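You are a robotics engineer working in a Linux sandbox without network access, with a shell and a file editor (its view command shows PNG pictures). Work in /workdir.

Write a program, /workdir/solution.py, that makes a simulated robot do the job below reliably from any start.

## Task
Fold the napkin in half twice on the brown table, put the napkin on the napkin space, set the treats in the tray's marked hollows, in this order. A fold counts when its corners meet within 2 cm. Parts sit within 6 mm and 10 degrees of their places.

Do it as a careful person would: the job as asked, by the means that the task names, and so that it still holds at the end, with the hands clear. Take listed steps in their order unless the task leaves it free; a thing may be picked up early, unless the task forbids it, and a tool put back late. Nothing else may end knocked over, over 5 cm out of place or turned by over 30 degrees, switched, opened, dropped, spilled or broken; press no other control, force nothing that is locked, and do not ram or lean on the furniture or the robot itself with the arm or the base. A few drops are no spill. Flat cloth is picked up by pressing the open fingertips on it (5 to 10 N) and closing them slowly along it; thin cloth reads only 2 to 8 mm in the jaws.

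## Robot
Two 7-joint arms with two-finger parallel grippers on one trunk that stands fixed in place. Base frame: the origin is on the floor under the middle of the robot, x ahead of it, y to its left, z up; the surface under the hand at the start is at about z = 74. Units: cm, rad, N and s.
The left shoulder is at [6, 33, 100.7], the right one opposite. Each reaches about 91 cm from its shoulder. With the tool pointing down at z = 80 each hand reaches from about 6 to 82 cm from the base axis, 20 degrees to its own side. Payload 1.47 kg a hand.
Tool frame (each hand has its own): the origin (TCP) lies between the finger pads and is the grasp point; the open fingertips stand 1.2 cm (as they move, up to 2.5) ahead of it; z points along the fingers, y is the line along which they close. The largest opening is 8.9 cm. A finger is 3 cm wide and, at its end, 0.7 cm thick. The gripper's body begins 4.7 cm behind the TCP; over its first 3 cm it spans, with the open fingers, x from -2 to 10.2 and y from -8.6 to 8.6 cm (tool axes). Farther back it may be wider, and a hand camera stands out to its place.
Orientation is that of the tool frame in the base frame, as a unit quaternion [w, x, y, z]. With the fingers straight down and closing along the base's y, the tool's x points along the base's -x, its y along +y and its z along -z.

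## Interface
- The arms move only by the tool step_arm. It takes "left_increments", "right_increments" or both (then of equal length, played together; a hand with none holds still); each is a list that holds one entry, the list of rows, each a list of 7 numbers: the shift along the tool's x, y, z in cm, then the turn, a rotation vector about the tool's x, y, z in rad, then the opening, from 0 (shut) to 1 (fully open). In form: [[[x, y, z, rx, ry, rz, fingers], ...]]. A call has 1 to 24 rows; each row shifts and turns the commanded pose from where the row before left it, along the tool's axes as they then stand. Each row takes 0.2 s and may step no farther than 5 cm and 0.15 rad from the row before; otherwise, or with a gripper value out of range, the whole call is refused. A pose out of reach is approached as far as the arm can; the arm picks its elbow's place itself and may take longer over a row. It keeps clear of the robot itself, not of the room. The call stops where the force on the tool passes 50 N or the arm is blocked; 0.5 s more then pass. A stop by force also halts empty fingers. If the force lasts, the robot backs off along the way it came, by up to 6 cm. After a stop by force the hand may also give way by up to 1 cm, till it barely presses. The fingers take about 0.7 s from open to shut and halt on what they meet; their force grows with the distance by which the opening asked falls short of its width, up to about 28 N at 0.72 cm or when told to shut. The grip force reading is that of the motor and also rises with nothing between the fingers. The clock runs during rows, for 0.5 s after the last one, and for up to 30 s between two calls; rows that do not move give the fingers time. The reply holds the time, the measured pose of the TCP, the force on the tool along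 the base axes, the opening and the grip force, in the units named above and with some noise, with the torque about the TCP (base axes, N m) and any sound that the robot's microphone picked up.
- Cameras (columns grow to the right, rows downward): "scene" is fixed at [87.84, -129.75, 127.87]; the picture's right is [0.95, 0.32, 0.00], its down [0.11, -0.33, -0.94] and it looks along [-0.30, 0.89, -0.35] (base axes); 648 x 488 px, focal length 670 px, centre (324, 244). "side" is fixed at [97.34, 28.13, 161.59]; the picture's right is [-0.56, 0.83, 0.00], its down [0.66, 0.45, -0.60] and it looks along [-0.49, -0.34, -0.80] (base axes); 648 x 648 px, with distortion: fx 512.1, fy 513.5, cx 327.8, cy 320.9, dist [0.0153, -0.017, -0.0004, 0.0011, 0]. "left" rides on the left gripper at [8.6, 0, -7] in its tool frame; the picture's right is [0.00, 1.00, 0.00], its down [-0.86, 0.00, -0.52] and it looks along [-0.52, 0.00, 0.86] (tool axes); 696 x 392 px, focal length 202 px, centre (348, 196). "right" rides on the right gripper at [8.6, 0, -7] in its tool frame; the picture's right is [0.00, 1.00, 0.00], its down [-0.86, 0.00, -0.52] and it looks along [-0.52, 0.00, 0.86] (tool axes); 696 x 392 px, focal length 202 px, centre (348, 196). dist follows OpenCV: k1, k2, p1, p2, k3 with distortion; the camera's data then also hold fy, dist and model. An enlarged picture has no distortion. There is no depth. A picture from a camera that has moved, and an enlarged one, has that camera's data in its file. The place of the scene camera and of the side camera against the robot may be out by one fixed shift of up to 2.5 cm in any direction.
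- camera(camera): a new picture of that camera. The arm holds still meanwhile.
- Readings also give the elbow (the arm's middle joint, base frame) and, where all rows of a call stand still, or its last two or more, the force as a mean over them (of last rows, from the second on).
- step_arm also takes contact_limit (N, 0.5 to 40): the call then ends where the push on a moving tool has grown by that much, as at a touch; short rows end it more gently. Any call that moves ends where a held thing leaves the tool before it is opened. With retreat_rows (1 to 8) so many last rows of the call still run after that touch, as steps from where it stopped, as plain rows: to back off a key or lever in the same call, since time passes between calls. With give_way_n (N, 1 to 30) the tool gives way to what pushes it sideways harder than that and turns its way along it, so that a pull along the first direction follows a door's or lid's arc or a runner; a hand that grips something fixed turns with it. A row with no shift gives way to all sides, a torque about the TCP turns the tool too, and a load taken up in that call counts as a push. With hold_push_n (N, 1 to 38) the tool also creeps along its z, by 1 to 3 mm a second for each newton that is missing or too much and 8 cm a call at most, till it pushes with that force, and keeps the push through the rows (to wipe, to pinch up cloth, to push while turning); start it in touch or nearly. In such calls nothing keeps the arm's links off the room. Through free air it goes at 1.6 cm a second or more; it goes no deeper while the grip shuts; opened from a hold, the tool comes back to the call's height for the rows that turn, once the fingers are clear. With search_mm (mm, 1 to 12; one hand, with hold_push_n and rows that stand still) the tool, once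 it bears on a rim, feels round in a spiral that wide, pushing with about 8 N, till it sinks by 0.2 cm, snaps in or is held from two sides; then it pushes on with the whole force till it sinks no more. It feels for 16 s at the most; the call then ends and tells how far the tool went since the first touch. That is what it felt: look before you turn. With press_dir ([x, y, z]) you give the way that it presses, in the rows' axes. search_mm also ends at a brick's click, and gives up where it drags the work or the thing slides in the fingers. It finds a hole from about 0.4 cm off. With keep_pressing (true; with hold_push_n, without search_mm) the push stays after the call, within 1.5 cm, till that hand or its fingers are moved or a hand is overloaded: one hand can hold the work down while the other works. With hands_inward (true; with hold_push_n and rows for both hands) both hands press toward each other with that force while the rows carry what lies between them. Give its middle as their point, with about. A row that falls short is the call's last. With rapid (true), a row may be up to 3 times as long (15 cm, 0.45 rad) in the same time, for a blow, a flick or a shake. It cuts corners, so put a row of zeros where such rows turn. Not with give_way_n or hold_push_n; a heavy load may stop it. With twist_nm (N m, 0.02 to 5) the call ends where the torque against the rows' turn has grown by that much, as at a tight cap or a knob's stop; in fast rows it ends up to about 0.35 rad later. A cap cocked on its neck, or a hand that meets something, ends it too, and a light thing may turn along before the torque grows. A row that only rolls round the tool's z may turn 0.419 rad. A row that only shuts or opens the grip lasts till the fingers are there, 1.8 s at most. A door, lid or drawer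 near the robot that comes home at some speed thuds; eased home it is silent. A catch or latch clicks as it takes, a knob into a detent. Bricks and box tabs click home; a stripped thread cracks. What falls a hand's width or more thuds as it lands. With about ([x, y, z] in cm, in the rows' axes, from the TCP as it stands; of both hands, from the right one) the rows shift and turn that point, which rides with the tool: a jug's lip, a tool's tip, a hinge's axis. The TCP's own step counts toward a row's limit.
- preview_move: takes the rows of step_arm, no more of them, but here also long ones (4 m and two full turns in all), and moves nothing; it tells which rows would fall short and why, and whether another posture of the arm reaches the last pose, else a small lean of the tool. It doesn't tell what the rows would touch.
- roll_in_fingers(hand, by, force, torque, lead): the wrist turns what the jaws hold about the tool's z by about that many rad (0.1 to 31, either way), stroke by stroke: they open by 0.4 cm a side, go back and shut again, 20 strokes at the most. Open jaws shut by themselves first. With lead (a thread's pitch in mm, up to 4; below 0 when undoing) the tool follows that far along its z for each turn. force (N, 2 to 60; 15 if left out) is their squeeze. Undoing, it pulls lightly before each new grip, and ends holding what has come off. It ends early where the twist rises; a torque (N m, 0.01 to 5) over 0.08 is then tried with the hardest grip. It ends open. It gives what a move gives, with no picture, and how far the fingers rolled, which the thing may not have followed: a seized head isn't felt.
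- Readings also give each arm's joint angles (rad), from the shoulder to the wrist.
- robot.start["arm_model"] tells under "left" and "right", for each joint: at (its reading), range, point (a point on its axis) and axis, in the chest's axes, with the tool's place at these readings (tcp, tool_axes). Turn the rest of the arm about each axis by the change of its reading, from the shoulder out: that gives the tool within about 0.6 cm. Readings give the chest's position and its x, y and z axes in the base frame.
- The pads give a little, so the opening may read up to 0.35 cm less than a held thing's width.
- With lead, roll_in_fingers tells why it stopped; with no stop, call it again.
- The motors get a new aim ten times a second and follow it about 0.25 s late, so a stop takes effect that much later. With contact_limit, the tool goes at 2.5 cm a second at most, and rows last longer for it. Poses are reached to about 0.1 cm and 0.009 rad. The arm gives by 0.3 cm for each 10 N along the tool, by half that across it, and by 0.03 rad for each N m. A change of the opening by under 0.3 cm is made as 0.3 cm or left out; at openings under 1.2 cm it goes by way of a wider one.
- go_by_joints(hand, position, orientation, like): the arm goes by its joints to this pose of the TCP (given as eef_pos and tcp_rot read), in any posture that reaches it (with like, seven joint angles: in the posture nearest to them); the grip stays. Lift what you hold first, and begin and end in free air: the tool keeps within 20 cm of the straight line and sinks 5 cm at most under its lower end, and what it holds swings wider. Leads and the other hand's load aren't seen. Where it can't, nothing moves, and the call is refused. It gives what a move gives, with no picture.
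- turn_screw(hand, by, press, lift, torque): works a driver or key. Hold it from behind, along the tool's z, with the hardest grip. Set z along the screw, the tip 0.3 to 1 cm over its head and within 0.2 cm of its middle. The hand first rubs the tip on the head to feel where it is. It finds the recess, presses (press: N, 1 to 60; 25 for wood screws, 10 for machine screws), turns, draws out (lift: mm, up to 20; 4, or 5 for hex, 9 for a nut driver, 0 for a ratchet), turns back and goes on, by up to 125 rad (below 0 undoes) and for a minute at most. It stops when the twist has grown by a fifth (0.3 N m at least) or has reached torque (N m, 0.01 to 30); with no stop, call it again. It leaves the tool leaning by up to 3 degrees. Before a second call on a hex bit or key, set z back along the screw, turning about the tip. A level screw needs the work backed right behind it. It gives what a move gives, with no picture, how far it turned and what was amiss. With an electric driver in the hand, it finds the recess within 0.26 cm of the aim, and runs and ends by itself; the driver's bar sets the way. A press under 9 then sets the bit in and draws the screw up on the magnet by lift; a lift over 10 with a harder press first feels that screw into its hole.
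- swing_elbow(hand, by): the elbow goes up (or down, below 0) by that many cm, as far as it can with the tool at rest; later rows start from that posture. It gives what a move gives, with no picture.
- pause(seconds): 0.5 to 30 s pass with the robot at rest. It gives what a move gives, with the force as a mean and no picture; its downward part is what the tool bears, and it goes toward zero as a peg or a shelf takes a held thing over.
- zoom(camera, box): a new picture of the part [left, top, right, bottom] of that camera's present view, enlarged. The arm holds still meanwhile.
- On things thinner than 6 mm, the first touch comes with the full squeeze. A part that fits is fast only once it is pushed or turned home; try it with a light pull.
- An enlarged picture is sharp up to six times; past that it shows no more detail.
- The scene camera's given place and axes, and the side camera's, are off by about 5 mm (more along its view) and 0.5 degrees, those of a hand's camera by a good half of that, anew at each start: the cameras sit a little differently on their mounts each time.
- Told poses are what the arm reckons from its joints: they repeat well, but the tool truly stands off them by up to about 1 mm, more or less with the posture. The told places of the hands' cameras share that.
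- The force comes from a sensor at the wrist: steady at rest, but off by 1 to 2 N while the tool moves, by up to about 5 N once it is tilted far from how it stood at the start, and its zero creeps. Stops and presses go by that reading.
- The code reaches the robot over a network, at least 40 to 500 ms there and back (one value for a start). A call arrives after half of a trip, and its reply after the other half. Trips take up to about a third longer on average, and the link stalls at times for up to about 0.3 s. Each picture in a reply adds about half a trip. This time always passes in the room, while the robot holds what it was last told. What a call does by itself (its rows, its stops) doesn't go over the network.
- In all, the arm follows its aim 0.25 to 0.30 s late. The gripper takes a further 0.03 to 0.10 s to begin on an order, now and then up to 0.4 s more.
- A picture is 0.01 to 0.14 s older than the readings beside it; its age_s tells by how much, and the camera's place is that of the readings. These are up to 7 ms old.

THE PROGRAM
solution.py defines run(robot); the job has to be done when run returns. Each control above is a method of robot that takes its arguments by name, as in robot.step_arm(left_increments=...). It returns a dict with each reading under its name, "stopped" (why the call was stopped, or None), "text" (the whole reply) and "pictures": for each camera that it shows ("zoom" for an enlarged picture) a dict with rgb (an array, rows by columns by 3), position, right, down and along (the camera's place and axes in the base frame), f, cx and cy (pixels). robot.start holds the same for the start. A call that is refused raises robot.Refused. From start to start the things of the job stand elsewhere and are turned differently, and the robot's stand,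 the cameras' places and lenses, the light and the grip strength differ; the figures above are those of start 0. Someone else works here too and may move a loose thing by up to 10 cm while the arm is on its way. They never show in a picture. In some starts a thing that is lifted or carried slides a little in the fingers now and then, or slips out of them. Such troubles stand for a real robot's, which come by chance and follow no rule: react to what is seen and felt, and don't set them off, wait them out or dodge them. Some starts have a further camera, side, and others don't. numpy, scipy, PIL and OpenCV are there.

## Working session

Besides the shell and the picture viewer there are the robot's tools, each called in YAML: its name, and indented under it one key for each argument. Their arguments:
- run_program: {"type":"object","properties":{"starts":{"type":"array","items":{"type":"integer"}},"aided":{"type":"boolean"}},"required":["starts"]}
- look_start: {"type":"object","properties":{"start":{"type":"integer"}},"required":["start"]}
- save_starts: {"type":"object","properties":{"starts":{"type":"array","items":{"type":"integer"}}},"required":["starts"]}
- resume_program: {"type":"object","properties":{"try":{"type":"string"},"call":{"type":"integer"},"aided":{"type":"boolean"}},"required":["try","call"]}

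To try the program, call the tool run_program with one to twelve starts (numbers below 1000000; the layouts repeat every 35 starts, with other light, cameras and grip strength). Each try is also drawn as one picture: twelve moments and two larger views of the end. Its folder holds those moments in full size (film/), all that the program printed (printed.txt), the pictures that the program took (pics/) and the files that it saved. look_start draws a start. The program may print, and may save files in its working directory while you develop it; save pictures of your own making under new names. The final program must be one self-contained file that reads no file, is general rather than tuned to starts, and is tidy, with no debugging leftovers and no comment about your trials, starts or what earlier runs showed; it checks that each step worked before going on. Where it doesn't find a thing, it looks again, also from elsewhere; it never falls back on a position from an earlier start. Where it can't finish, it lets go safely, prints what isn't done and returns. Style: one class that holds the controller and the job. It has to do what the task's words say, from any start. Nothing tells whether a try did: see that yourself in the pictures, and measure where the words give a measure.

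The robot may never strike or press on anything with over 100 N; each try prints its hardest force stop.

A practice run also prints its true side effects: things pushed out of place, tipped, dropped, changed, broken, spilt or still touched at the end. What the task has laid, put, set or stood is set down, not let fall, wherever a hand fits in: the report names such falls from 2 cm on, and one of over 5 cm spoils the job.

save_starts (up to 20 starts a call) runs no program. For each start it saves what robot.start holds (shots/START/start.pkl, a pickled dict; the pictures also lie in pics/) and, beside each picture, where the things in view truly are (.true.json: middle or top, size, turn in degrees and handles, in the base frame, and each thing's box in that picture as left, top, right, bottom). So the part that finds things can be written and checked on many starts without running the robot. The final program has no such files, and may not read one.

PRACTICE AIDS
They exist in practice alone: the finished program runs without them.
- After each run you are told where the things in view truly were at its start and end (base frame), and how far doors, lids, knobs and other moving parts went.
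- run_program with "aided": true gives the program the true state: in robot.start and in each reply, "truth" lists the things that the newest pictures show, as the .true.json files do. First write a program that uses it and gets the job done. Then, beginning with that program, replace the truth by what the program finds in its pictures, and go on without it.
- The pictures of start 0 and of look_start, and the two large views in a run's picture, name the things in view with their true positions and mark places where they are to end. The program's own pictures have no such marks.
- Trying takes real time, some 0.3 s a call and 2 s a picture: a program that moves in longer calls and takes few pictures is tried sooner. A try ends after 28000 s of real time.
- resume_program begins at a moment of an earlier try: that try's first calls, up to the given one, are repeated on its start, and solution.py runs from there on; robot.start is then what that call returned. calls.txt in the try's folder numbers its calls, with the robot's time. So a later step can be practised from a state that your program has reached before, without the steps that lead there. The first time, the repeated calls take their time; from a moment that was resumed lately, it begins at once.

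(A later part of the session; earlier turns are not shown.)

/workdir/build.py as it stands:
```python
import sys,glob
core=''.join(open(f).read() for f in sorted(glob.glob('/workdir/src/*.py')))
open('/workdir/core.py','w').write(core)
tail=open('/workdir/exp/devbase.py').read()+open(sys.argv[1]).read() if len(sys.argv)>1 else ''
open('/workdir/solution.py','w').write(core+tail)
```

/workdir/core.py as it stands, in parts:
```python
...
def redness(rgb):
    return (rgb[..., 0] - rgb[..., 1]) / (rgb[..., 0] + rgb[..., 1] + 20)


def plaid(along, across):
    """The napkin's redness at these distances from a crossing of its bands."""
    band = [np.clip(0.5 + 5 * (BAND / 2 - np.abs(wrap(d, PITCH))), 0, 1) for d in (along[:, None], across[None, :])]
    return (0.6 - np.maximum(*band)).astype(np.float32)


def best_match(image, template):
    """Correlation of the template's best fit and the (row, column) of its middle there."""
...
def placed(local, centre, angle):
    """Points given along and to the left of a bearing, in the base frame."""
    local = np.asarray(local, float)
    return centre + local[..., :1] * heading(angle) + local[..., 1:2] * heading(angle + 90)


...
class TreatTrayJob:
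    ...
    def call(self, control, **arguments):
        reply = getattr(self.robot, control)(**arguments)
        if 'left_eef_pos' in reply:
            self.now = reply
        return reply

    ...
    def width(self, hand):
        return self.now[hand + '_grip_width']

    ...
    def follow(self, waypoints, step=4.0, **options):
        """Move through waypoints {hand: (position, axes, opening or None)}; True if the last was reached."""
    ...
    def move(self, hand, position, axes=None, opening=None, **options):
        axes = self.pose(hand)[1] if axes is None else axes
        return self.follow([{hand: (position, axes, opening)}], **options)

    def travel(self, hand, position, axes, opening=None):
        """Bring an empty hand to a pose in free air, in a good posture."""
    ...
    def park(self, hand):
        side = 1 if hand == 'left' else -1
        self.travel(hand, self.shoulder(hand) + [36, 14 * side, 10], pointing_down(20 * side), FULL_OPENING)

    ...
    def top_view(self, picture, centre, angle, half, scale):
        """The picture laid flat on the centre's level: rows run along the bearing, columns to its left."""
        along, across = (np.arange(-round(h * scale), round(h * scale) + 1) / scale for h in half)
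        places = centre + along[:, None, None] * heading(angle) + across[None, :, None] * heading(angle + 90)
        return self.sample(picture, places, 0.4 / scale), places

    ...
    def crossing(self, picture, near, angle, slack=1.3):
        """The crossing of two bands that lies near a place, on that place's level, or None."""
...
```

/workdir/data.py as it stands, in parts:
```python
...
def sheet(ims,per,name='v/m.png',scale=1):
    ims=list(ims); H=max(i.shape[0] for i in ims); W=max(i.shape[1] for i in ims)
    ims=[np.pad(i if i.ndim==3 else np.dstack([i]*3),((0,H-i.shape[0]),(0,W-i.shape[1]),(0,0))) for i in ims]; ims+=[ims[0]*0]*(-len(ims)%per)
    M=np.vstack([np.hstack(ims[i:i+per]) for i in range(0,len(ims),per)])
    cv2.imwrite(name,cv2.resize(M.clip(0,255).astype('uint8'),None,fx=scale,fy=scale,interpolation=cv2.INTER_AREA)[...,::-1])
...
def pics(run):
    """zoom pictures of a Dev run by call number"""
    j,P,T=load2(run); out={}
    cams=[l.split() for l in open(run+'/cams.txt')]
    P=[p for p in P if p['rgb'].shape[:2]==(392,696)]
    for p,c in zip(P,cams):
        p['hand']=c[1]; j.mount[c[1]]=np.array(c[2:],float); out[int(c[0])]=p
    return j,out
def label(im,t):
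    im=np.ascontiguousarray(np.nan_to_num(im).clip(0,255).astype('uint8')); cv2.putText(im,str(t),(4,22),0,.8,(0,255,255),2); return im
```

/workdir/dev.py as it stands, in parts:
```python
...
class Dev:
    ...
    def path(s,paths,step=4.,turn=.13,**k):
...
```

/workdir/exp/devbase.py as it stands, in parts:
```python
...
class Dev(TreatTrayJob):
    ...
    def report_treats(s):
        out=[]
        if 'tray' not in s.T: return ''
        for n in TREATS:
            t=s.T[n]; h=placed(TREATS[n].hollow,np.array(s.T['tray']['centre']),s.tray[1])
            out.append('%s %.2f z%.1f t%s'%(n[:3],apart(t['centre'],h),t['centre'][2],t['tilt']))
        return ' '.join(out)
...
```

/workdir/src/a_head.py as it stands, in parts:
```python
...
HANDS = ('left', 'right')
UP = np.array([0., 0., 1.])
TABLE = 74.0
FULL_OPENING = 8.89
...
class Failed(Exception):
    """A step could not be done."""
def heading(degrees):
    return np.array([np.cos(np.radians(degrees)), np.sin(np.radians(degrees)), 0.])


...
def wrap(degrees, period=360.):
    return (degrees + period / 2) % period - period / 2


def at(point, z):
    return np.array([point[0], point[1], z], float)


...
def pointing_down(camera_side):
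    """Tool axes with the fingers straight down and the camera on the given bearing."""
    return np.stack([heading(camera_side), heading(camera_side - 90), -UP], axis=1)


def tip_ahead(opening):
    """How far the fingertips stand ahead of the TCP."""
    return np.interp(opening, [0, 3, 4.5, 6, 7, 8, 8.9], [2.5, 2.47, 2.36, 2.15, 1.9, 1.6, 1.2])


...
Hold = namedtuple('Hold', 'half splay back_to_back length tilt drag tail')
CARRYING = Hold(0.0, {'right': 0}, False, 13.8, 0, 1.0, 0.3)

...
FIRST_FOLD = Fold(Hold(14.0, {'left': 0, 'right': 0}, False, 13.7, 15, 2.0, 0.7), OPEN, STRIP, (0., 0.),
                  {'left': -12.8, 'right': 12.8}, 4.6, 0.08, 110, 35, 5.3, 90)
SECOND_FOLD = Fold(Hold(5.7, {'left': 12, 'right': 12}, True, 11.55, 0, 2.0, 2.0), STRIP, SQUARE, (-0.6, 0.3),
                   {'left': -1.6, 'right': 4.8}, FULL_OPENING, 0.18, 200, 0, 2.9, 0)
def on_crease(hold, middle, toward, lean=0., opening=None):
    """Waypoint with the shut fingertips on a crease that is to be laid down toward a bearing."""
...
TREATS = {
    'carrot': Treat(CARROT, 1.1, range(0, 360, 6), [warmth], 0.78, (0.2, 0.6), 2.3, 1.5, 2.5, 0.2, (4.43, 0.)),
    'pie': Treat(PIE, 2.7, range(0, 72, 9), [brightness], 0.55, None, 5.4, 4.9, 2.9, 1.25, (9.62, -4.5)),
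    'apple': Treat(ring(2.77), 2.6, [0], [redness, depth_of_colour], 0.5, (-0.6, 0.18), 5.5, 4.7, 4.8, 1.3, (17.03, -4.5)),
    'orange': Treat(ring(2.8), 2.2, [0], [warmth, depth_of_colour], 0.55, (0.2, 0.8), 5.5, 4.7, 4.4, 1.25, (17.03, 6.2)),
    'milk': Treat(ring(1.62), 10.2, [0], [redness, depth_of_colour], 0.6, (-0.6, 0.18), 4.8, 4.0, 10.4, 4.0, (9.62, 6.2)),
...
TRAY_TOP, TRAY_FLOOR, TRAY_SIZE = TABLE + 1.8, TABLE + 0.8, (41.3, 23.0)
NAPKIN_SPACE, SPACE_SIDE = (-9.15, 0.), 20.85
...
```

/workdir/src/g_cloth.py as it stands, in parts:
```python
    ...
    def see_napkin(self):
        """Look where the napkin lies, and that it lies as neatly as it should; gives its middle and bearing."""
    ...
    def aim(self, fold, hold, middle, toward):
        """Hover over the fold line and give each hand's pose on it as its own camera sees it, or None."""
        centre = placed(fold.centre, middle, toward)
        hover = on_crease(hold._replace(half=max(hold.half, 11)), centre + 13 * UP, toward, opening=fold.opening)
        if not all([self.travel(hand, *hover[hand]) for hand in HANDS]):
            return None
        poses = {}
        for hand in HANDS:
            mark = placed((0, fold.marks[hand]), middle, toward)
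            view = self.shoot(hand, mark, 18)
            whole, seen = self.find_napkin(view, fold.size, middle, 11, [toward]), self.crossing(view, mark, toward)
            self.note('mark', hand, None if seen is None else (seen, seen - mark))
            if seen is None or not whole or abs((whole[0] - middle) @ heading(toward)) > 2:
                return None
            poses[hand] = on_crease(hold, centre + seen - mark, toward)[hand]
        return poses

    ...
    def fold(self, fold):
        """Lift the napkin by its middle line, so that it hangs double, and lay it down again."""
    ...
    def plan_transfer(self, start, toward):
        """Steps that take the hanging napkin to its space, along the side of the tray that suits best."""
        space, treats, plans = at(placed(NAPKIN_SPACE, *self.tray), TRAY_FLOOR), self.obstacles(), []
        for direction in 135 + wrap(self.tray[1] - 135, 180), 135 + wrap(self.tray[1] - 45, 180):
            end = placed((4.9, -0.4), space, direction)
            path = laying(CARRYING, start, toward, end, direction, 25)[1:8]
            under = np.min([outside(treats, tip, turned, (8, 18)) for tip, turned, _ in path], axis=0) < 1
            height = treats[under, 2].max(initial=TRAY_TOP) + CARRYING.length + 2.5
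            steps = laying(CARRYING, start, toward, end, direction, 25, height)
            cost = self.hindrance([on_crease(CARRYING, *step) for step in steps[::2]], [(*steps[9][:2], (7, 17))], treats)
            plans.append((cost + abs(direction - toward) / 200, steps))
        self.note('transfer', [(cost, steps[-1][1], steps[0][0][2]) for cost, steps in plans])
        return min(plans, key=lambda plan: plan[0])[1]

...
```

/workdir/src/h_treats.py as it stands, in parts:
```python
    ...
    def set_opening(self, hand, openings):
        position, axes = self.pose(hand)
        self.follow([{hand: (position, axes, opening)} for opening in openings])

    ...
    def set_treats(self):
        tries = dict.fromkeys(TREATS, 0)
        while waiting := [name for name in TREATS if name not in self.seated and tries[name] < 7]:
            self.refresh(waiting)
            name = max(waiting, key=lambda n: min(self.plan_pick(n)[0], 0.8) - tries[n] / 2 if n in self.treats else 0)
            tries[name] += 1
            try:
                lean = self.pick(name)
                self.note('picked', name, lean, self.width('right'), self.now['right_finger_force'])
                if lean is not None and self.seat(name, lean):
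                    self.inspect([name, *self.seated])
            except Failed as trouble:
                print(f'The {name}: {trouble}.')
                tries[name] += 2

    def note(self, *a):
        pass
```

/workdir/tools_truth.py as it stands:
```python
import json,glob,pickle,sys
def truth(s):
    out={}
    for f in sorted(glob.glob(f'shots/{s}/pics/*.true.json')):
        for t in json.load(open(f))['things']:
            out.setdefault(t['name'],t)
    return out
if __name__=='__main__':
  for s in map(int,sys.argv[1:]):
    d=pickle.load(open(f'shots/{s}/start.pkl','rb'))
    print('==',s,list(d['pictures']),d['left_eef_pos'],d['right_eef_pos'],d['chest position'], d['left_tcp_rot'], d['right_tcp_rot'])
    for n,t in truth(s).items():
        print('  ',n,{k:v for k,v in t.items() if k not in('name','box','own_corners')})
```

```bash
cd /workdir && cat > /tmp/a.py <<'E'
import sys; sys.path.insert(0,'/workdir')
import data,core,numpy as np
from core import *
j,P=data.pics('runs/030_start54')
p=P[51]; m=np.array([51.54,8.18,74]); a=200.6
mark=placed((0,-1.6),m,a)
v,_=j.top_view(p,m,a,(19,12),10)
steps=np.arange(-2,2.01,.1)
view,places=j.top_view(p,mark,a,(3.3,3.3),10)
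print(best_match(redness(view),plaid(steps,steps)), j.crossing(p,mark,a), j.crossing(p,mark,a,2), mark)
v2,_=j.top_view(p,mark,a,(3.3,3.3),50)
data.sheet([p['rgb'],data.label(v,''),data.label(v2,'')],3)
E
python /tmp/a.py
```

```text
(np.float32(0.84810305), array([35.25711635, 46.        ])) None [51.21956735  8.39098243 74.        ] [50.97705336  9.67769526 74.        ]
```

View /workdir/v/m.png

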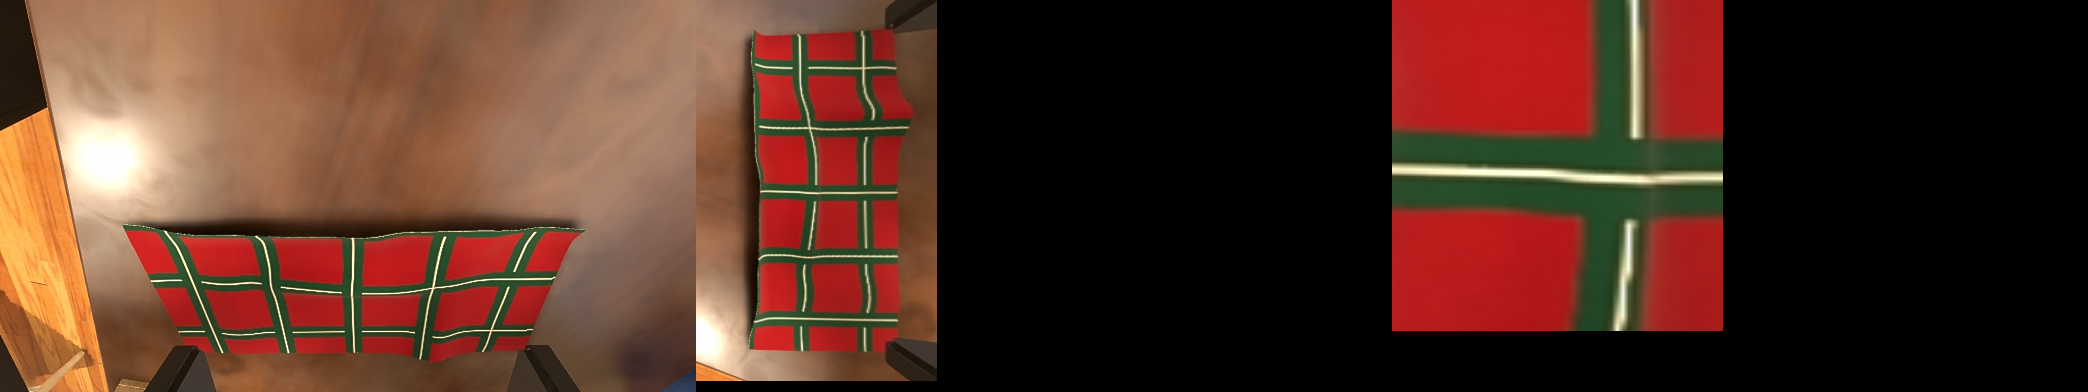

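```bash
cd /workdir && cat mont.py; python - <<'E'
import cv2,numpy as np
ims=[]
for s in (35,41,49,50,51,42):
    im=cv2.imread(f'runs/030_start{s}/sheet.png'); cells=[im[r:r+300,c:c+400] for r in range(0,im.shape[0],300) for c in range(0,1600,400)]
    cells=[c for c in cells if c.max()>0]; ims.append(cells[-1])
cv2.imwrite('v/m.png',np.vstack([np.hstack(ims[:3]),np.hstack(ims[3:])]))
E
```

```text
import sys,glob,cv2,numpy as np,re
pre=sys.argv[1]; sel=list(map(int,sys.argv[2].split(','))); sc=float(sys.argv[3]) if len(sys.argv)>3 else 1; per=int(sys.argv[4]) if len(sys.argv)>4 else 1
rows=[]
for r in sorted(glob.glob(f'runs/{pre}_start*'),key=lambda x:int(x.split('start')[1])):
    if len(sys.argv)>5 and r.split('start')[1] not in sys.argv[5].split(','): continue
    im=cv2.imread(r+'/sheet.png')
    if im is None: continue
    cells=[im[y:y+300,x:x+400] for y in range(0,im.shape[0],300) for x in range(0,1600,400)]
    cells=[c for c in cells if c.any()]
    row=np.hstack([cells[i] if -len(cells)<=i<len(cells) else cells[0]*0 for i in sel]); cv2.putText(row,r.split('start')[1],(4,290),0,.9,(0,255,255),2); rows.append(row)
rows+=[rows[0]*0]*(-len(rows)%per)
M=np.vstack([np.hstack(rows[i:i+per]) for i in range(0,len(rows),per)])
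cv2.imwrite('v/m.png',cv2.resize(M,None,fx=sc,fy=sc,interpolation=cv2.INTER_AREA))
```

View /workdir/v/m.png

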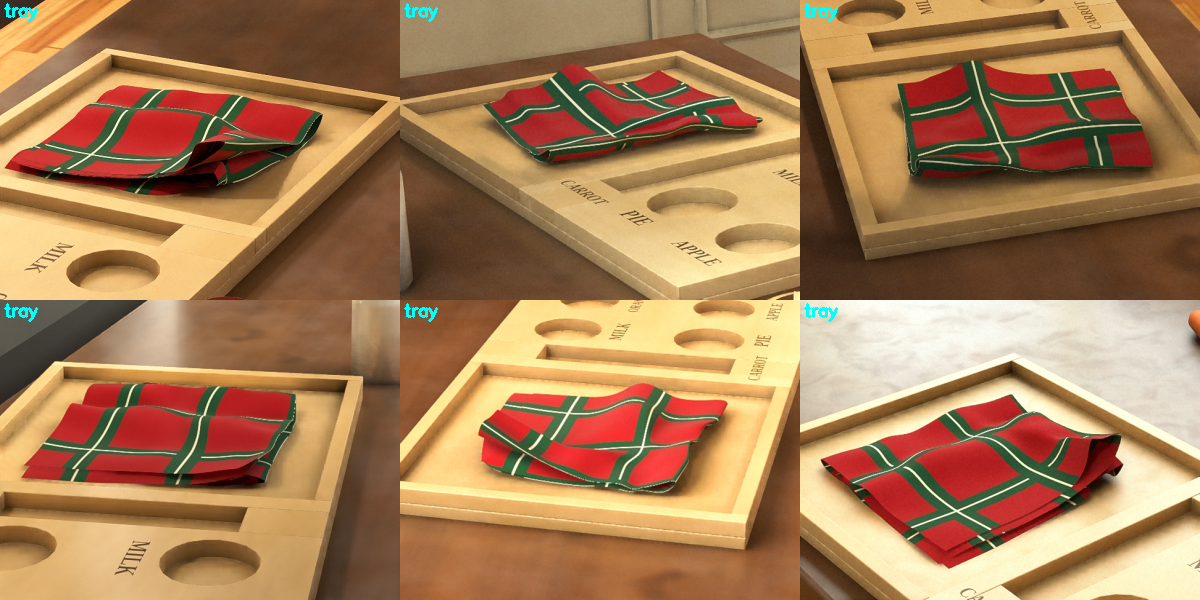

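```bash
cd /workdir && python - <<'E'
import re
def sub(f,a,b):
    s=open(f).read(); assert s.count(a)==1,(f,a,s.count(a)); open(f,'w').write(s.replace(a,b))
sub('src/a_head.py',"False, 13.8, 0, 1.0, 0.3)","False, 13.8, 25, 2.5, 1.8)")
sub('src/a_head.py',"True, 11.55, 0, 2.0, 2.0)","True, 11.55, 25, 3.5, 3.0)")
sub('src/g_cloth.py',"self.crossing(view, mark, toward)","self.crossing(view, mark, toward, 2.2)")
sub('src/g_cloth.py',"            poses[hand] = on_crease(hold, centre + seen - mark, toward)[hand]\n",
"""            along, across = (seen - mark) @ np.c_[heading(toward), heading(toward + 90)]
            poses[hand] = on_crease(hold, placed((along, np.clip(across, -0.7, 0.7)), centre, toward), toward)[hand]
""")
sub('src/g_cloth.py',"placed((4.9, -0.4), space","placed((4.6, -0.55), space")
sub('src/h_treats.py',"""                tries[name] += 2

    def note(self, *a):
        pass
""","""                tries[name] += 2
        if missing := [name for name in TREATS if name not in self.seated]:
            raise Failed(f"I cannot seat the {', the '.join(missing)}")
""")
open('src/i_job.py','w').write('''
    # ------------------------------------------------------------------- job

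    def withdraw(self, hand):
        """Set down whatever a hand still holds, and take it clear of the table."""
        if 0.05 < self.width(hand) and self.opening[hand] < self.width(hand) and self.now[hand + '_finger_force'] > 1.5:
            self.move(hand, at(self.pose(hand)[0], TABLE + 3), step=0.5, contact_limit=5)
            self.set_opening(hand, np.linspace(self.width(hand), min(self.width(hand) + 3, FULL_OPENING), 5))
        self.park(hand)

    def work(self):
        steps = {'look round': self.survey,
                 'fold the napkin in half': lambda: self.fold(FIRST_FOLD),
                 'fold it in half again': lambda: self.fold(SECOND_FOLD),
                 'put it on the napkin space': self.move_napkin,
                 'set the treats in their hollows': self.set_treats}
        for number, step in enumerate(steps.values()):
            try:
                step()
            except (Failed, self.robot.Refused) as trouble:
                print(f"{trouble}. Not done: {'; '.join(list(steps)[number:])}.")
                break
        else:
            print('The napkin lies folded on its space and all treats sit in their hollows.')
        for hand in HANDS:
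            self.withdraw(hand)

    def note(self, *a):
        pass


def run(robot):
    TreatTrayJob(robot).work()
''')
E
cat > exp/full.py <<'E'
class Dev(Dev):
    def landed(s,tag):
        t=s.T.get('napkin')
        if t: s.note('landed',tag,(np.array(t['centre'])-placed(NAPKIN_SPACE,*s.tray))@np.c_[heading(s.napkin[1]),heading(s.napkin[1]+90)],wrap(s.napkin[1]-s.tray[1],90),'top',t['top_z'])
    def move_napkin(s):
        super().move_napkin(); s.landed('laid')
        m,a,_=s.napkin
        def pose(x,y,z,op=FULL_OPENING,side=a-90): return {'right':(at(placed((x,y),m,a),TRAY_FLOOR+z+tip_ahead(op)),pointing_down(side),op)}
        s.travel('right',*pose(0,0,10)['right'])
        route=[]
        for x,y in (1.5,6.3),(-1.5,6.3),(1.5,-6.3),(-1.5,-6.3): route+=[pose(x,y,4),pose(x,y,.45),pose(x,y,.45),pose(x,y,4)]
        s.follow(route,step=2)
        s.see_napkin(); s.landed('patted')
        m,a,_=s.napkin
        err=at(placed(NAPKIN_SPACE,*s.tray)-placed((-1,.7),m,a),0); s.note('err',err@np.c_[heading(a),heading(a+90)])
        s.travel('right',*pose(0,0,10)['right']); s.follow([pose(0,0,3),pose(0,0,.5)],step=2)
        R=s.pose('right')[1]
        if np.linalg.norm(err)<.5: err=err/np.linalg.norm(err)*.5
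        rows=[[0]*6+[1]]*4+[[*(R.T@err/5),0,0,0,1]]*5+[[0]*6+[1]]*2
        s.call('step_arm',right_increments=[rows],hold_push_n=6); s.note('nudge',err@np.c_[heading(a),heading(a+90)],s.now['right_ft_force'])
        s.move('right',s.pose('right')[0]+6*UP)
        s.see_napkin(); s.landed('nudged')
@guarded
def run(j):
    try: j.work()
    finally: print(*getattr(j,'gaps',[]),j.report_treats(),'real %.0f'%(time.time()-j.t0))
E
python build.py exp/full.py; cat tplan.py; time python tplan.py 2>&1 | cut -c1-200
```

```text
import core,pickle,numpy as np,time,sys,cv2
from core import *
from tools_truth import truth
np.set_printoptions(precision=1,suppress=True,linewidth=200,legacy='1.25')
N=dict(milk='small milk bottle',pie='mince pie',orange='small orange',apple='small apple',carrot='carrot')
ims=[]
def job(s):
    class R: pass
    R.start=pickle.load(open(f'shots/{s}/start.pkl','rb')); j=core.TreatTrayJob(R); T=truth(s)
    tr=T['wooden treat tray']; j.tray=(at(tr['centre'],TRAY_TOP),tr['yaw'])
    for k,n in N.items():
        if n in T: j.treats[k]=(at(T[n]['centre'],TABLE+TREATS[k].level),T[n]['yaw'])
    c=np.array(T['napkin']['own_corners']); a=180+wrap(bearing(c[3]+c[2]-c[0]-c[1]),90); j.napkin=(at(c.mean(0),TABLE),a,OPEN)
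    th=np.r_[placed(rectangle(*OPEN),*j.napkin[:2]),j.things()]; j.bounds=th[:,:2].min(0),th[:,:2].max(0)
    return j,T
if __name__=='__main__':
  for s in map(int,sys.argv[1:] or range(20)):
    j,T=job(s); out=[]; j.note=lambda *a: out.append(a[1:])
    im=np.full((400,400,3),255,'uint8'); px=lambda P:np.c_[200-np.array(P)[...,1].ravel()*3.2,400-(np.array(P)[...,0].ravel()-5)*4*.8].astype(int)
    def dots(P,c):
        for p in px(P): cv2.circle(im,tuple(map(int,p)),1,c,-1)
    dots(j.things(),(0,0,0)); dots(placed(rectangle(*OPEN),*j.napkin[:2]),(160,160,160))
    tb=T['brown table']; dots(placed(rectangle(*tb['size']),np.array(tb['top']),tb['yaw']),(0,100,200)); t=time.time(); info=[]
    for fold,col in(FIRST_FOLD,(255,0,0)),(SECOND_FOLD,(0,0,255)):
        middle,toward=j.napkin[:2]
        hold,end,d,lean=j.plan_fold(fold,middle,toward)
        st=laying(hold,middle,toward,end,d,lean); W=[on_crease(hold,middle,toward)]+[on_crease(hold,*x) for x in st]
        info.append('sp%d reach %.1f room %.1f'%(hold.splay['right'],min(j.spare_reach(h,*w[h][:2]) for w in W for h in w),min(clearance(*w[h][:2],5,j.things()) for w in W for h in w)))
        for w in W: dots([w[h][0] for h in w],col)
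        j.napkin=(end-fold.behind*heading(d),d+fold.quarter,fold.result); dots(placed(rectangle(*fold.result),*j.napkin[:2]),col)
    st=j.plan_transfer(*j.napkin[:2]); dots([x[0] for x in st],(0,160,0))
    print(s,'%.0f'%bearing(np.subtract(*T['napkin']['own_corners'][1::-1])),'%.0fs'%(time.time()-t),*['%.1f %s %d'%o for o in out[:2]],np.array(out[2][0]).ravel(),info)
    cv2.putText(im,str(s),(4,22),0,.8,(0,0,0),2); ims.append(im[80:])
  ims+=[ims[0]*0]*(-len(ims)%5); cv2.imwrite('v/m.png',np.vstack([np.hstack(ims[i:i+5]) for i in range(0,len(ims),5)]))
0 -91 3s 0.3 [ 50.3  16.2 110.7  34.5   0. ] 138 0.0 [ 42.  12. 200.   0.   0.] 92 [  0.6  86.   92.1   2.6 176.   92.8] ['sp0 reach 5.6 room 11.9', 'sp12 reach 8.0 room 6.0']
1 -90 4s 4.8 [ 51.2  28.7 106.9  14.5   4.8] 252 0.0 [ 42.4  11.9 201.    0.8  -0. ] 117 [  0.6  84.   93.    4.3 174.  100.7] ['sp4 reach 3.2 room 2.4', 'sp12 reach 3.0 room 3.9']
2 -100 3s 2.4 [ 47.6  28.6 106.4  18.7   6.7] 114 2.1 [ 40.1  25.7 204.1   6.3  -1.7] 106 [ 12.8  87.  100.7   9.1 177.  100.7] ['sp6 reach 3.4 room 5.5', 'sp12 reach 1.0 room 1.3']
3 -85 4s 0.4 [ 50.7  21.  112.8  35.    0. ] 208 0.0 [ 42.  12. 200.   0.   0.] 93 [  0.6  88.   92.1   4.8 178.   93.2] ['sp0 reach 3.8 room 8.9', 'sp12 reach 5.8 room 2.7']
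4 -109 3s 0.3 [ 46.8  19.  106.7  34.7  -0. ] 158 0.0 [ 42.  12. 200.   0.   0.] 93 [  0.6  90.   92.1   1.5 180.   92.1] ['sp0 reach 4.8 room 9.5', 'sp12 reach 9.0 room 4.5']
5 -107 5s 1.7 [ 55.   25.7 111.   28.   10.8] 147 0.2 [ 46.5  10.9 199.   -0.1  -0.2] 207 [  0.5  90.   92.1   4.9 180.   92.8] ['sp10 reach 3.4 room 5.4', 'sp12 reach 1.0 room 3.7']
6 -95 4s 1.2 [ 46.   27.1 112.1  23.   -0.1] 194 0.1 [ 41.5  14.7 200.5   0.1  -0. ] 162 [  0.5  94.   93.2   5.7 184.   93.2] ['sp0 reach 3.5 room 7.5', 'sp12 reach 5.3 room 2.3']
7 -69 4s 0.3 [ 49.   16.6 109.1  34.6  -0. ] 138 0.0 [ 42.  12. 200.   0.   0.] 87 [  0.5  93.   92.1   3.8 183.   92.1] ['sp0 reach 1.6 room 12.3', 'sp12 reach 8.6 room 4.9']
8 -88 4s 1.9 [ 48.2  29.4 119.4  24.8   2.1] 111 0.1 [ 41.3  14.1 200.2   0.4   0. ] 234 [  0.5  91.   92.1   1.5 181.   93. ] ['sp2 reach 1.1 room 10.9', 'sp12 reach 1.5 room 2.4']
9 -89 4s 0.1 [ 45.6  11.4 109.5  33.9   0. ] 153 0.0 [ 42.  12. 200.   0.   0.] 93 [  0.6  90.   92.1  11.1 180.  100.7] ['sp0 reach 8.1 room 11.2', 'sp12 reach 10.5 room 4.1']
10 -93 5s 0.5 [ 51.6  21.9 112.8  32.3   0.2] 235 0.0 [ 43.1  12.  201.    0.5   0. ] 134 [  0.6  81.   93.    1.3 171.   95.1] ['sp0 reach 1.3 room 6.6', 'sp12 reach 4.6 room 2.3']
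11 -107 3s 0.7 [ 50.2  24.2 115.5  30.7   0.1] 175 0.0 [ 42.  12. 200.   0.   0.] 98 [  0.5  92.   93.2   0.1 182.   93.2] ['sp0 reach 2.8 room 10.8', 'sp12 reach 4.2 room 3.7']
12 -84 5s 11.7 [ 48.   36.1 105.9   5.1  12.6] 165 0.9 [ 42.8  23.2 195.3   0.1   5.6] 166 [  1.8  91.   92.1   3.6 181.   92.1] ['sp12 reach 2.9 room 6.1', 'sp17 reach 0.9 room 2.3']
13 -91 5s 0.2 [ 46.8  15.8 108.2  34.    0. ] 194 0.0 [ 42.  12. 200.   0.   0.] 93 [  0.6  90.   92.1   8.2 180.   95.1] ['sp0 reach 8.7 room 10.4', 'sp12 reach 9.6 room 2.7']
14 -101 5s 0.3 [ 47.7  18.6 109.8  34.2   0. ] 135 0.0 [ 42.  12. 200.   0.   0.] 93 [  0.6  87.   92.1   2.6 177.   98.3] ['sp0 reach 6.2 room 11.1', 'sp12 reach 8.5 room 4.5']
15 -88 7s 0.1 [ 45.2  10.7 109.6  33.8   0. ] 195 0.1 [ 41.9   9.  197.9   0.3   0. ] 143 [  0.5  97.  100.7  18.7 187.  100.7] ['sp0 reach 8.1 room 5.7', 'sp12 reach 12.4 room 5.4']
16 -84 4s 0.6 [ 47.5  23.8 112.8  29.8   0. ] 146 0.0 [ 42.  12. 200.   0.   0.] 93 [  0.6  84.   92.1   2.9 174.   93. ] ['sp0 reach 4.0 room 11.2', 'sp12 reach 6.3 room 4.4']
17 -90 3s 0.3 [ 49.1  15.1 111.6  34.9   0. ] 162 0.0 [ 42.  12. 200.   0.   0.] 96 [  0.5  91.   92.1   5.1 181.   92.8] ['sp0 reach 6.4 room 11.5', 'sp12 reach 8.7 room 4.6']
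18 -74 4s 2.0 [ 47.1  30.2 116.7  21.    2.3] 100 0.1 [ 41.2  13.3 200.9  -0.6  -0. ] 113 [  0.5  95.   92.1   2.5 185.   92.9] ['sp2 reach 3.2 room 10.6', 'sp12 reach 2.5 room 2.4']
19 -97 4s 0.2 [ 49.3  12.7 110.1  35.   -0. ] 199 0.0 [ 42.  12. 200.   0.   0.] 94 [  0.5  91.   92.1   6.8 181.   93.2] ['sp0 reach 5.3 room 11.3', 'sp12 reach 9.4 room 4.3']
real	1m24.708s
user	1m24.639s
sys	0m0.147s
```

run_program:
  starts: [71,72,75,78,80,81,82,88]
  aided: true

```text
start 71: the program ran to its end; ended at 451 s after 200 calls; force stops 0; side effects: none; picture: runs/031_start71/film.png
truly, at the start (base frame, cm): napkin middle [60.2, 21.5, 74.2], its own corners [[44.2, 37.1, 74.0], [44.1, 6.0, 74.0], [76.0, 5.5, 74.1], [76.1, 37.4, 74.0]], 100% lying open; brown table top [66.0, 0.0, 74.0], turned -90.0 degrees; napkin space top [48.7, -19.2, 74.8], turned -96.0 degrees; wooden treat tray middle [47.8, -28.3, 74.9], turned -96.0 degrees; small milk bottle middle [67.2, -16.0, 79.2], turned 75.0 degrees; mince pie middle [55.4, 0.3, 75.4], turned 78.0 degrees; small orange middle [66.8, -49.7, 76.2], turned 23.0 degrees; small apple middle [85.2, -27.5, 76.4], turned -6.0 degrees; carrot middle [74.0, -5.0, 75.1], turned 7.0 degrees
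truly, at the end (base frame, cm): napkin middle [49.1, -19.4, 75.2], its own corners [[41.2, -25.7, 75.0], [42.7, -26.3, 75.6], [42.6, -26.6, 75.6], [40.8, -24.8, 75.8]], 21% lying open; brown table top [66.0, 0.0, 74.0], turned -90.0 degrees; napkin space top [48.7, -19.2, 74.8], turned -96.0 degrees; wooden treat tray middle [47.8, -28.3, 74.9], turned -96.0 degrees; small milk bottle middle [53.1, -38.4, 80.0], turned 3.0 degrees; mince pie middle [42.5, -37.5, 76.2], turned -53.0 degrees; small orange middle [52.4, -46.0, 77.0], turned 23.0 degrees; small apple middle [41.7, -45.0, 77.2], turned 62.0 degrees; carrot middle [47.7, -32.6, 76.0], turned -96.0 degrees
The napkin lies folded on its space and all treats sit in their hollows.
strip 0.7 square 2.1 square 2.1 tray 2.4 tray 2.5 tray 2.6 car 0.36 z76.0 t89 pie 0.15 z76.2 t0 app 0.21 z77.2 t0 ora 0.19 z77.0 t0 mil 0.12 z80.0 t0 real 1172

start 72: the program ran to its end; ended at 421 s after 212 calls; force stops 0; side effects: none; picture: runs/031_start72/film.png
truly, at the start (base frame, cm): napkin middle [47.8, 33.0, 74.2], its own corners [[34.8, 51.2, 74.0], [29.2, 20.7, 74.0], [60.5, 14.4, 74.1], [66.4, 45.8, 74.0]], 100% lying open; brown table top [61.0, 10.0, 74.0], turned -90.0 degrees; napkin space top [41.0, -12.1, 74.8], turned -93.0 degrees; wooden treat tray middle [40.5, -21.2, 74.9], turned -93.0 degrees; small milk bottle middle [46.3, 5.1, 79.2], turned 27.0 degrees; mince pie middle [66.3, -12.5, 75.4], turned 120.0 degrees; small orange middle [61.5, -43.0, 76.2], turned -112.0 degrees; small apple middle [70.4, -28.8, 76.4], turned -165.0 degrees; carrot middle [63.4, -1.3, 75.1], turned 2.0 degrees
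truly, at the end (base frame, cm): napkin middle [41.2, -11.9, 75.3], its own corners [[49.1, -18.5, 74.8], [47.7, -18.8, 74.9], [47.9, -19.1, 74.8], [47.9, -19.1, 74.9]], 21% lying open; brown table top [61.0, 10.0, 74.0], turned -90.0 degrees; napkin space top [41.0, -12.1, 74.8], turned -93.0 degrees; wooden treat tray middle [40.5, -21.2, 74.9], turned -93.0 degrees; small milk bottle middle [46.4, -31.2, 80.0], turned -74.0 degrees; mince pie middle [35.7, -30.5, 76.2], turned 5.0 degrees; small orange middle [46.0, -38.7, 77.0], turned -109.0 degrees; small apple middle [35.1, -38.0, 77.2], turned -98.0 degrees; carrot middle [40.6, -25.6, 75.9], turned -93.0 degrees
The napkin lies folded on its space and all treats sit in their hollows.
strip 0.8 square 1.8 square 1.8 tray 2.1 tray 1.6 tray 1.4 car 0.33 z75.9 t89 pie 0.21 z76.2 t0 app 0.03 z77.2 t0 ora 0.27 z77.0 t0 mil 0.23 z80.0 t0 real 1077

start 75: the program ran to its end; ended at 484 s after 221 calls; force stops 0; side effects: none; picture: runs/031_start75/film.png
truly, at the start (base frame, cm): napkin middle [58.3, 21.1, 74.2], its own corners [[47.5, 40.7, 74.0], [38.4, 11.0, 74.0], [68.8, 1.2, 74.1], [78.2, 31.7, 74.0]], 100% lying open; brown table top [71.0, -5.0, 74.0], turned -90.0 degrees; napkin space top [52.2, -12.9, 74.8], turned -90.0 degrees; wooden treat tray middle [52.3, -22.0, 74.9], turned -90.0 degrees; small milk bottle middle [65.3, -48.9, 79.2], turned -101.0 degrees; mince pie middle [85.8, -33.3, 75.4], turned -131.0 degrees; small orange middle [77.8, -24.0, 76.2], turned -39.0 degrees; small apple middle [67.6, -60.7, 76.4], turned 44.0 degrees; carrot middle [68.9, -15.4, 75.1], turned -10.0 degrees
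truly, at the end (base frame, cm): napkin middle [52.6, -12.9, 75.1], its own corners [[45.5, -20.4, 74.8], [46.7, -20.7, 74.8], [44.6, -19.5, 74.8], [44.8, -19.3, 74.9]], 22% lying open; brown table top [71.0, -5.0, 74.0], turned -90.0 degrees; napkin space top [52.2, -12.8, 74.8], turned -90.0 degrees; wooden treat tray middle [52.3, -22.0, 74.9], turned -90.0 degrees; small milk bottle middle [58.6, -31.4, 80.0], turned -145.0 degrees; mince pie middle [47.8, -31.4, 76.2], turned -51.0 degrees; small orange middle [58.6, -39.0, 77.0], turned -52.0 degrees; small apple middle [48.2, -38.9, 77.2], turned 28.0 degrees; carrot middle [52.3, -26.2, 75.9], turned -89.0 degrees
The napkin lies folded on its space and all treats sit in their hollows.
strip 0.9 square 1.9 square 1.9 tray 2.7 tray 2.5 tray 2.4 car 0.23 z75.9 t89 pie 0.23 z76.2 t0 app 0.39 z77.2 t0 ora 0.07 z77.0 t0 mil 0.22 z80.0 t0 real 1053

start 78: the program ran to its end; ended at 396 s after 197 calls; force stops 0; side effects: none; picture: runs/031_start78/film.png
truly, at the start (base frame, cm): napkin middle [52.6, 33.0, 74.2], its own corners [[36.1, 48.1, 74.0], [37.0, 17.0, 74.0], [68.9, 17.5, 74.1], [68.0, 49.4, 74.0]], 100% lying open; brown table top [61.0, 10.0, 74.0], turned -90.0 degrees; napkin space top [41.5, -7.9, 74.8], turned -89.0 degrees; wooden treat tray middle [41.7, -17.0, 74.9], turned -89.0 degrees; small milk bottle middle [73.7, -14.9, 79.2], turned -47.0 degrees; mince pie middle [62.7, -14.3, 75.4], turned -149.0 degrees; small orange middle [74.8, -29.2, 76.2], turned 154.0 degrees; small apple middle [75.5, 5.7, 76.4], turned 9.0 degrees; carrot middle [65.5, -0.8, 75.1], turned 36.0 degrees
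truly, at the end (base frame, cm): napkin middle [42.0, -7.8, 75.2], its own corners [[34.3, -14.5, 74.9], [35.9, -15.5, 75.5], [34.4, -14.5, 74.9], [34.3, -14.1, 74.9]], 22% lying open; brown table top [61.0, 10.0, 74.0], turned -90.0 degrees; napkin space top [41.5, -7.9, 74.8], turned -89.0 degrees; wooden treat tray middle [41.7, -17.0, 74.9], turned -89.0 degrees; small milk bottle middle [48.1, -26.5, 80.0], turned -114.0 degrees; mince pie middle [37.3, -26.8, 76.2], turned 82.0 degrees; small orange middle [48.3, -33.9, 77.0], turned 150.0 degrees; small apple middle [37.4, -34.1, 77.2], turned 57.0 degrees; carrot middle [42.1, -21.6, 75.9], turned 90.0 degrees
The napkin lies folded on its space and all treats sit in their hollows.
strip 0.4 square 2.1 square 2.1 tray 2.0 tray 2.1 tray 2.2 car 0.38 z75.9 t89 pie 0.12 z76.2 t0 app 0.04 z77.2 t0 ora 0.16 z77.0 t0 mil 0.07 z80.0 t0 real 986

start 80: the program ran to its end; ended at 374 s after 199 calls; force stops 0; side effects: none; picture: runs/031_start80/film.png
truly, at the start (base frame, cm): napkin middle [58.2, 27.3, 74.2], its own corners [[43.1, 43.8, 74.0], [41.2, 12.5, 74.0], [73.1, 10.9, 74.0], [75.1, 42.1, 74.0]], 100% lying open; brown table top [66.0, 5.0, 74.0], turned -90.0 degrees; napkin space top [50.8, -20.9, 74.8], turned -99.0 degrees; wooden treat tray middle [49.4, -29.9, 74.9], turned -99.0 degrees; small milk bottle middle [70.4, -34.9, 79.2], turned 169.0 degrees; mince pie middle [56.3, -0.7, 75.4], turned -111.0 degrees; small orange middle [72.4, -21.4, 76.2], turned -67.0 degrees; small apple middle [69.4, -11.2, 76.4], turned -137.0 degrees; carrot middle [72.3, 5.8, 75.2], turned -1.0 degrees
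truly, at the end (base frame, cm): napkin middle [51.0, -21.0, 75.1], its own corners [[42.4, -26.5, 74.8], [42.4, -26.1, 74.9], [42.4, -26.2, 74.8], [42.4, -26.3, 74.9]], 22% lying open; brown table top [66.0, 5.0, 74.0], turned -90.0 degrees; napkin space top [50.8, -20.9, 74.8], turned -99.0 degrees; wooden treat tray middle [49.4, -29.9, 74.9], turned -99.0 degrees; small milk bottle middle [54.1, -40.4, 80.0], turned 102.0 degrees; mince pie middle [43.4, -38.9, 76.2], turned 117.0 degrees; small orange middle [52.9, -47.8, 77.0], turned -84.0 degrees; small apple middle [42.2, -46.2, 77.2], turned 124.0 degrees; carrot middle [48.9, -34.4, 75.9], turned -99.0 degrees
The napkin lies folded on its space and all treats sit in their hollows.
strip 0.2 square 1.3 square 1.3 tray 0.4 tray 0.4 tray 0.4 car 0.21 z75.9 t89 pie 0.20 z76.2 t0 app 0.22 z77.2 t0 ora 0.13 z77.0 t0 mil 0.06 z80.0 t0 real 890

start 81: the program ran to its end; ended at 462 s after 208 calls; force stops 0; side effects: none; picture: runs/031_start81/film.png
truly, at the start (base frame, cm): napkin middle [56.3, 29.7, 74.2], its own corners [[45.3, 49.2, 74.0], [36.4, 19.4, 74.0], [67.0, 9.8, 74.1], [76.1, 40.5, 74.0]], 100% lying open; brown table top [66.0, 5.0, 74.0], turned -90.0 degrees; napkin space top [45.8, -17.7, 74.8], turned -88.0 degrees; wooden treat tray middle [46.1, -26.8, 74.9], turned -88.0 degrees; small milk bottle middle [81.0, -18.6, 79.2], turned -36.0 degrees; mince pie middle [52.4, 0.1, 75.4], turned -9.0 degrees; small orange middle [71.7, -27.6, 76.2], turned -61.0 degrees; small apple middle [77.9, -6.8, 76.4], turned 67.0 degrees; carrot middle [67.9, 0.8, 75.1], turned 15.0 degrees
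truly, at the end (base frame, cm): napkin middle [46.0, -17.6, 75.1], its own corners [[53.5, -24.7, 74.9], [53.0, -23.9, 74.9], [53.9, -24.0, 74.8], [53.0, -24.8, 75.0]], 22% lying open; brown table top [66.0, 5.0, 74.0], turned -90.0 degrees; napkin space top [45.8, -17.7, 74.8], turned -88.0 degrees; wooden treat tray middle [46.1, -26.8, 74.9], turned -88.0 degrees; small milk bottle middle [52.7, -36.1, 80.0], turned -51.0 degrees; mince pie middle [41.9, -36.4, 76.2], turned -130.0 degrees; small orange middle [52.8, -43.7, 77.0], turned -28.0 degrees; small apple middle [42.2, -43.8, 77.2], turned -20.0 degrees; carrot middle [46.4, -31.2, 75.9], turned -89.0 degrees
The napkin lies folded on its space and all treats sit in their hollows.
strip 1.0 square 0.9 square 0.9 tray 1.1 tray 1.0 tray 1.2 car 0.18 z75.9 t89 pie 0.14 z76.2 t0 app 0.20 z77.2 t0 ora 0.06 z77.0 t0 mil 0.20 z80.0 t0 real 930

start 82: the program ran to its end; ended at 364 s after 208 calls; force stops 0; side effects: none; picture: runs/031_start82/film.png
truly, at the start (base frame, cm): napkin middle [48.8, 35.9, 74.2], its own corners [[31.1, 49.6, 74.0], [34.5, 18.6, 74.0], [66.4, 21.8, 74.1], [62.8, 53.5, 74.0]], 100% lying open; brown table top [66.0, 10.0, 74.0], turned -90.0 degrees; napkin space top [44.3, 1.4, 74.8], turned -89.0 degrees; wooden treat tray middle [44.5, -7.8, 74.9], turned -89.0 degrees; small milk bottle middle [81.0, -2.7, 79.2], turned -122.0 degrees; mince pie middle [78.7, -17.0, 75.4], turned -76.0 degrees; small orange middle [61.8, -37.7, 76.2], turned 35.0 degrees; small apple middle [66.8, -17.0, 76.4], turned 43.0 degrees; carrot middle [67.4, -1.9, 75.1], turned 27.0 degrees
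truly, at the end (base frame, cm): napkin middle [44.8, 1.5, 75.1], its own corners [[52.2, -5.5, 74.9], [52.7, -4.2, 74.8], [52.5, -5.7, 74.8], [51.5, -5.8, 74.9]], 23% lying open; brown table top [66.0, 10.0, 74.0], turned -90.0 degrees; napkin space top [44.3, 1.4, 74.8], turned -89.0 degrees; wooden treat tray middle [44.5, -7.8, 74.9], turned -89.0 degrees; small milk bottle middle [50.9, -17.5, 80.0], turned -82.0 degrees; mince pie middle [40.0, -17.4, 76.2], turned -4.0 degrees; small orange middle [51.2, -24.8, 77.0], turned 51.0 degrees; small apple middle [40.3, -25.1, 77.2], turned 102.0 degrees; carrot middle [44.6, -12.2, 75.9], turned 91.0 degrees
The napkin lies folded on its space and all treats sit in their hollows.
strip 1.5 square 2.1 square 2.1 tray 1.9 tray 1.9 tray 2.0 car 0.04 z75.9 t89 pie 0.17 z76.2 t0 app 0.21 z77.2 t0 ora 0.25 z77.0 t0 mil 0.18 z80.0 t0 real 884

start 88: the program ran to its end; ended at 361 s after 196 calls; force stops 0; side effects: none; picture: runs/031_start88/film.png
truly, at the start (base frame, cm): napkin middle [42.7, 30.2, 74.2], its own corners [[23.0, 40.9, 74.0], [31.4, 10.9, 74.0], [62.3, 19.1, 74.1], [53.7, 49.9, 74.0]], 100% lying open; brown table top [56.0, 5.0, 74.0], turned -90.0 degrees; napkin space top [37.4, -9.1, 74.8], turned -85.0 degrees; wooden treat tray middle [38.1, -18.2, 74.9], turned -85.0 degrees; small milk bottle middle [69.4, -10.7, 79.2], turned -25.0 degrees; mince pie middle [66.5, -23.6, 75.4], turned 91.0 degrees; small orange middle [62.7, -36.8, 76.2], turned -39.0 degrees; small apple middle [59.6, -9.9, 76.4], turned 60.0 degrees; carrot middle [57.7, 1.5, 75.1], turned -1.0 degrees; blue greeting card middle [82.0, 17.0, 79.3], turned -81.0 degrees
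truly, at the end (base frame, cm): napkin middle [37.3, -8.9, 75.2], its own corners [[31.0, -17.2, 75.3], [30.7, -16.3, 75.2], [32.2, -17.4, 74.8], [31.2, -16.3, 75.3]], 21% lying open; brown table top [56.0, 5.0, 74.0], turned -90.0 degrees; napkin space top [37.4, -9.1, 74.8], turned -85.0 degrees; wooden treat tray middle [38.1, -18.2, 74.9], turned -85.0 degrees; small milk bottle middle [45.1, -27.2, 80.0], turned -96.0 degrees; mince pie middle [34.3, -28.1, 76.2], turned -8.0 degrees; small orange middle [45.7, -34.6, 77.0], turned -36.0 degrees; small apple middle [34.9, -35.4, 77.2], turned -58.0 degrees; carrot middle [38.5, -22.6, 75.9], turned -86.0 degrees
The napkin lies folded on its space and all treats sit in their hollows.
strip 0.7 square 1.1 square 1.1 tray 1.6 tray 1.7 tray 1.9 car 0.06 z75.9 t89 pie 0.07 z76.2 t0 app 0.13 z77.2 t0 ora 0.15 z77.0 t0 mil 0.14 z80.0 t0 real 911
```

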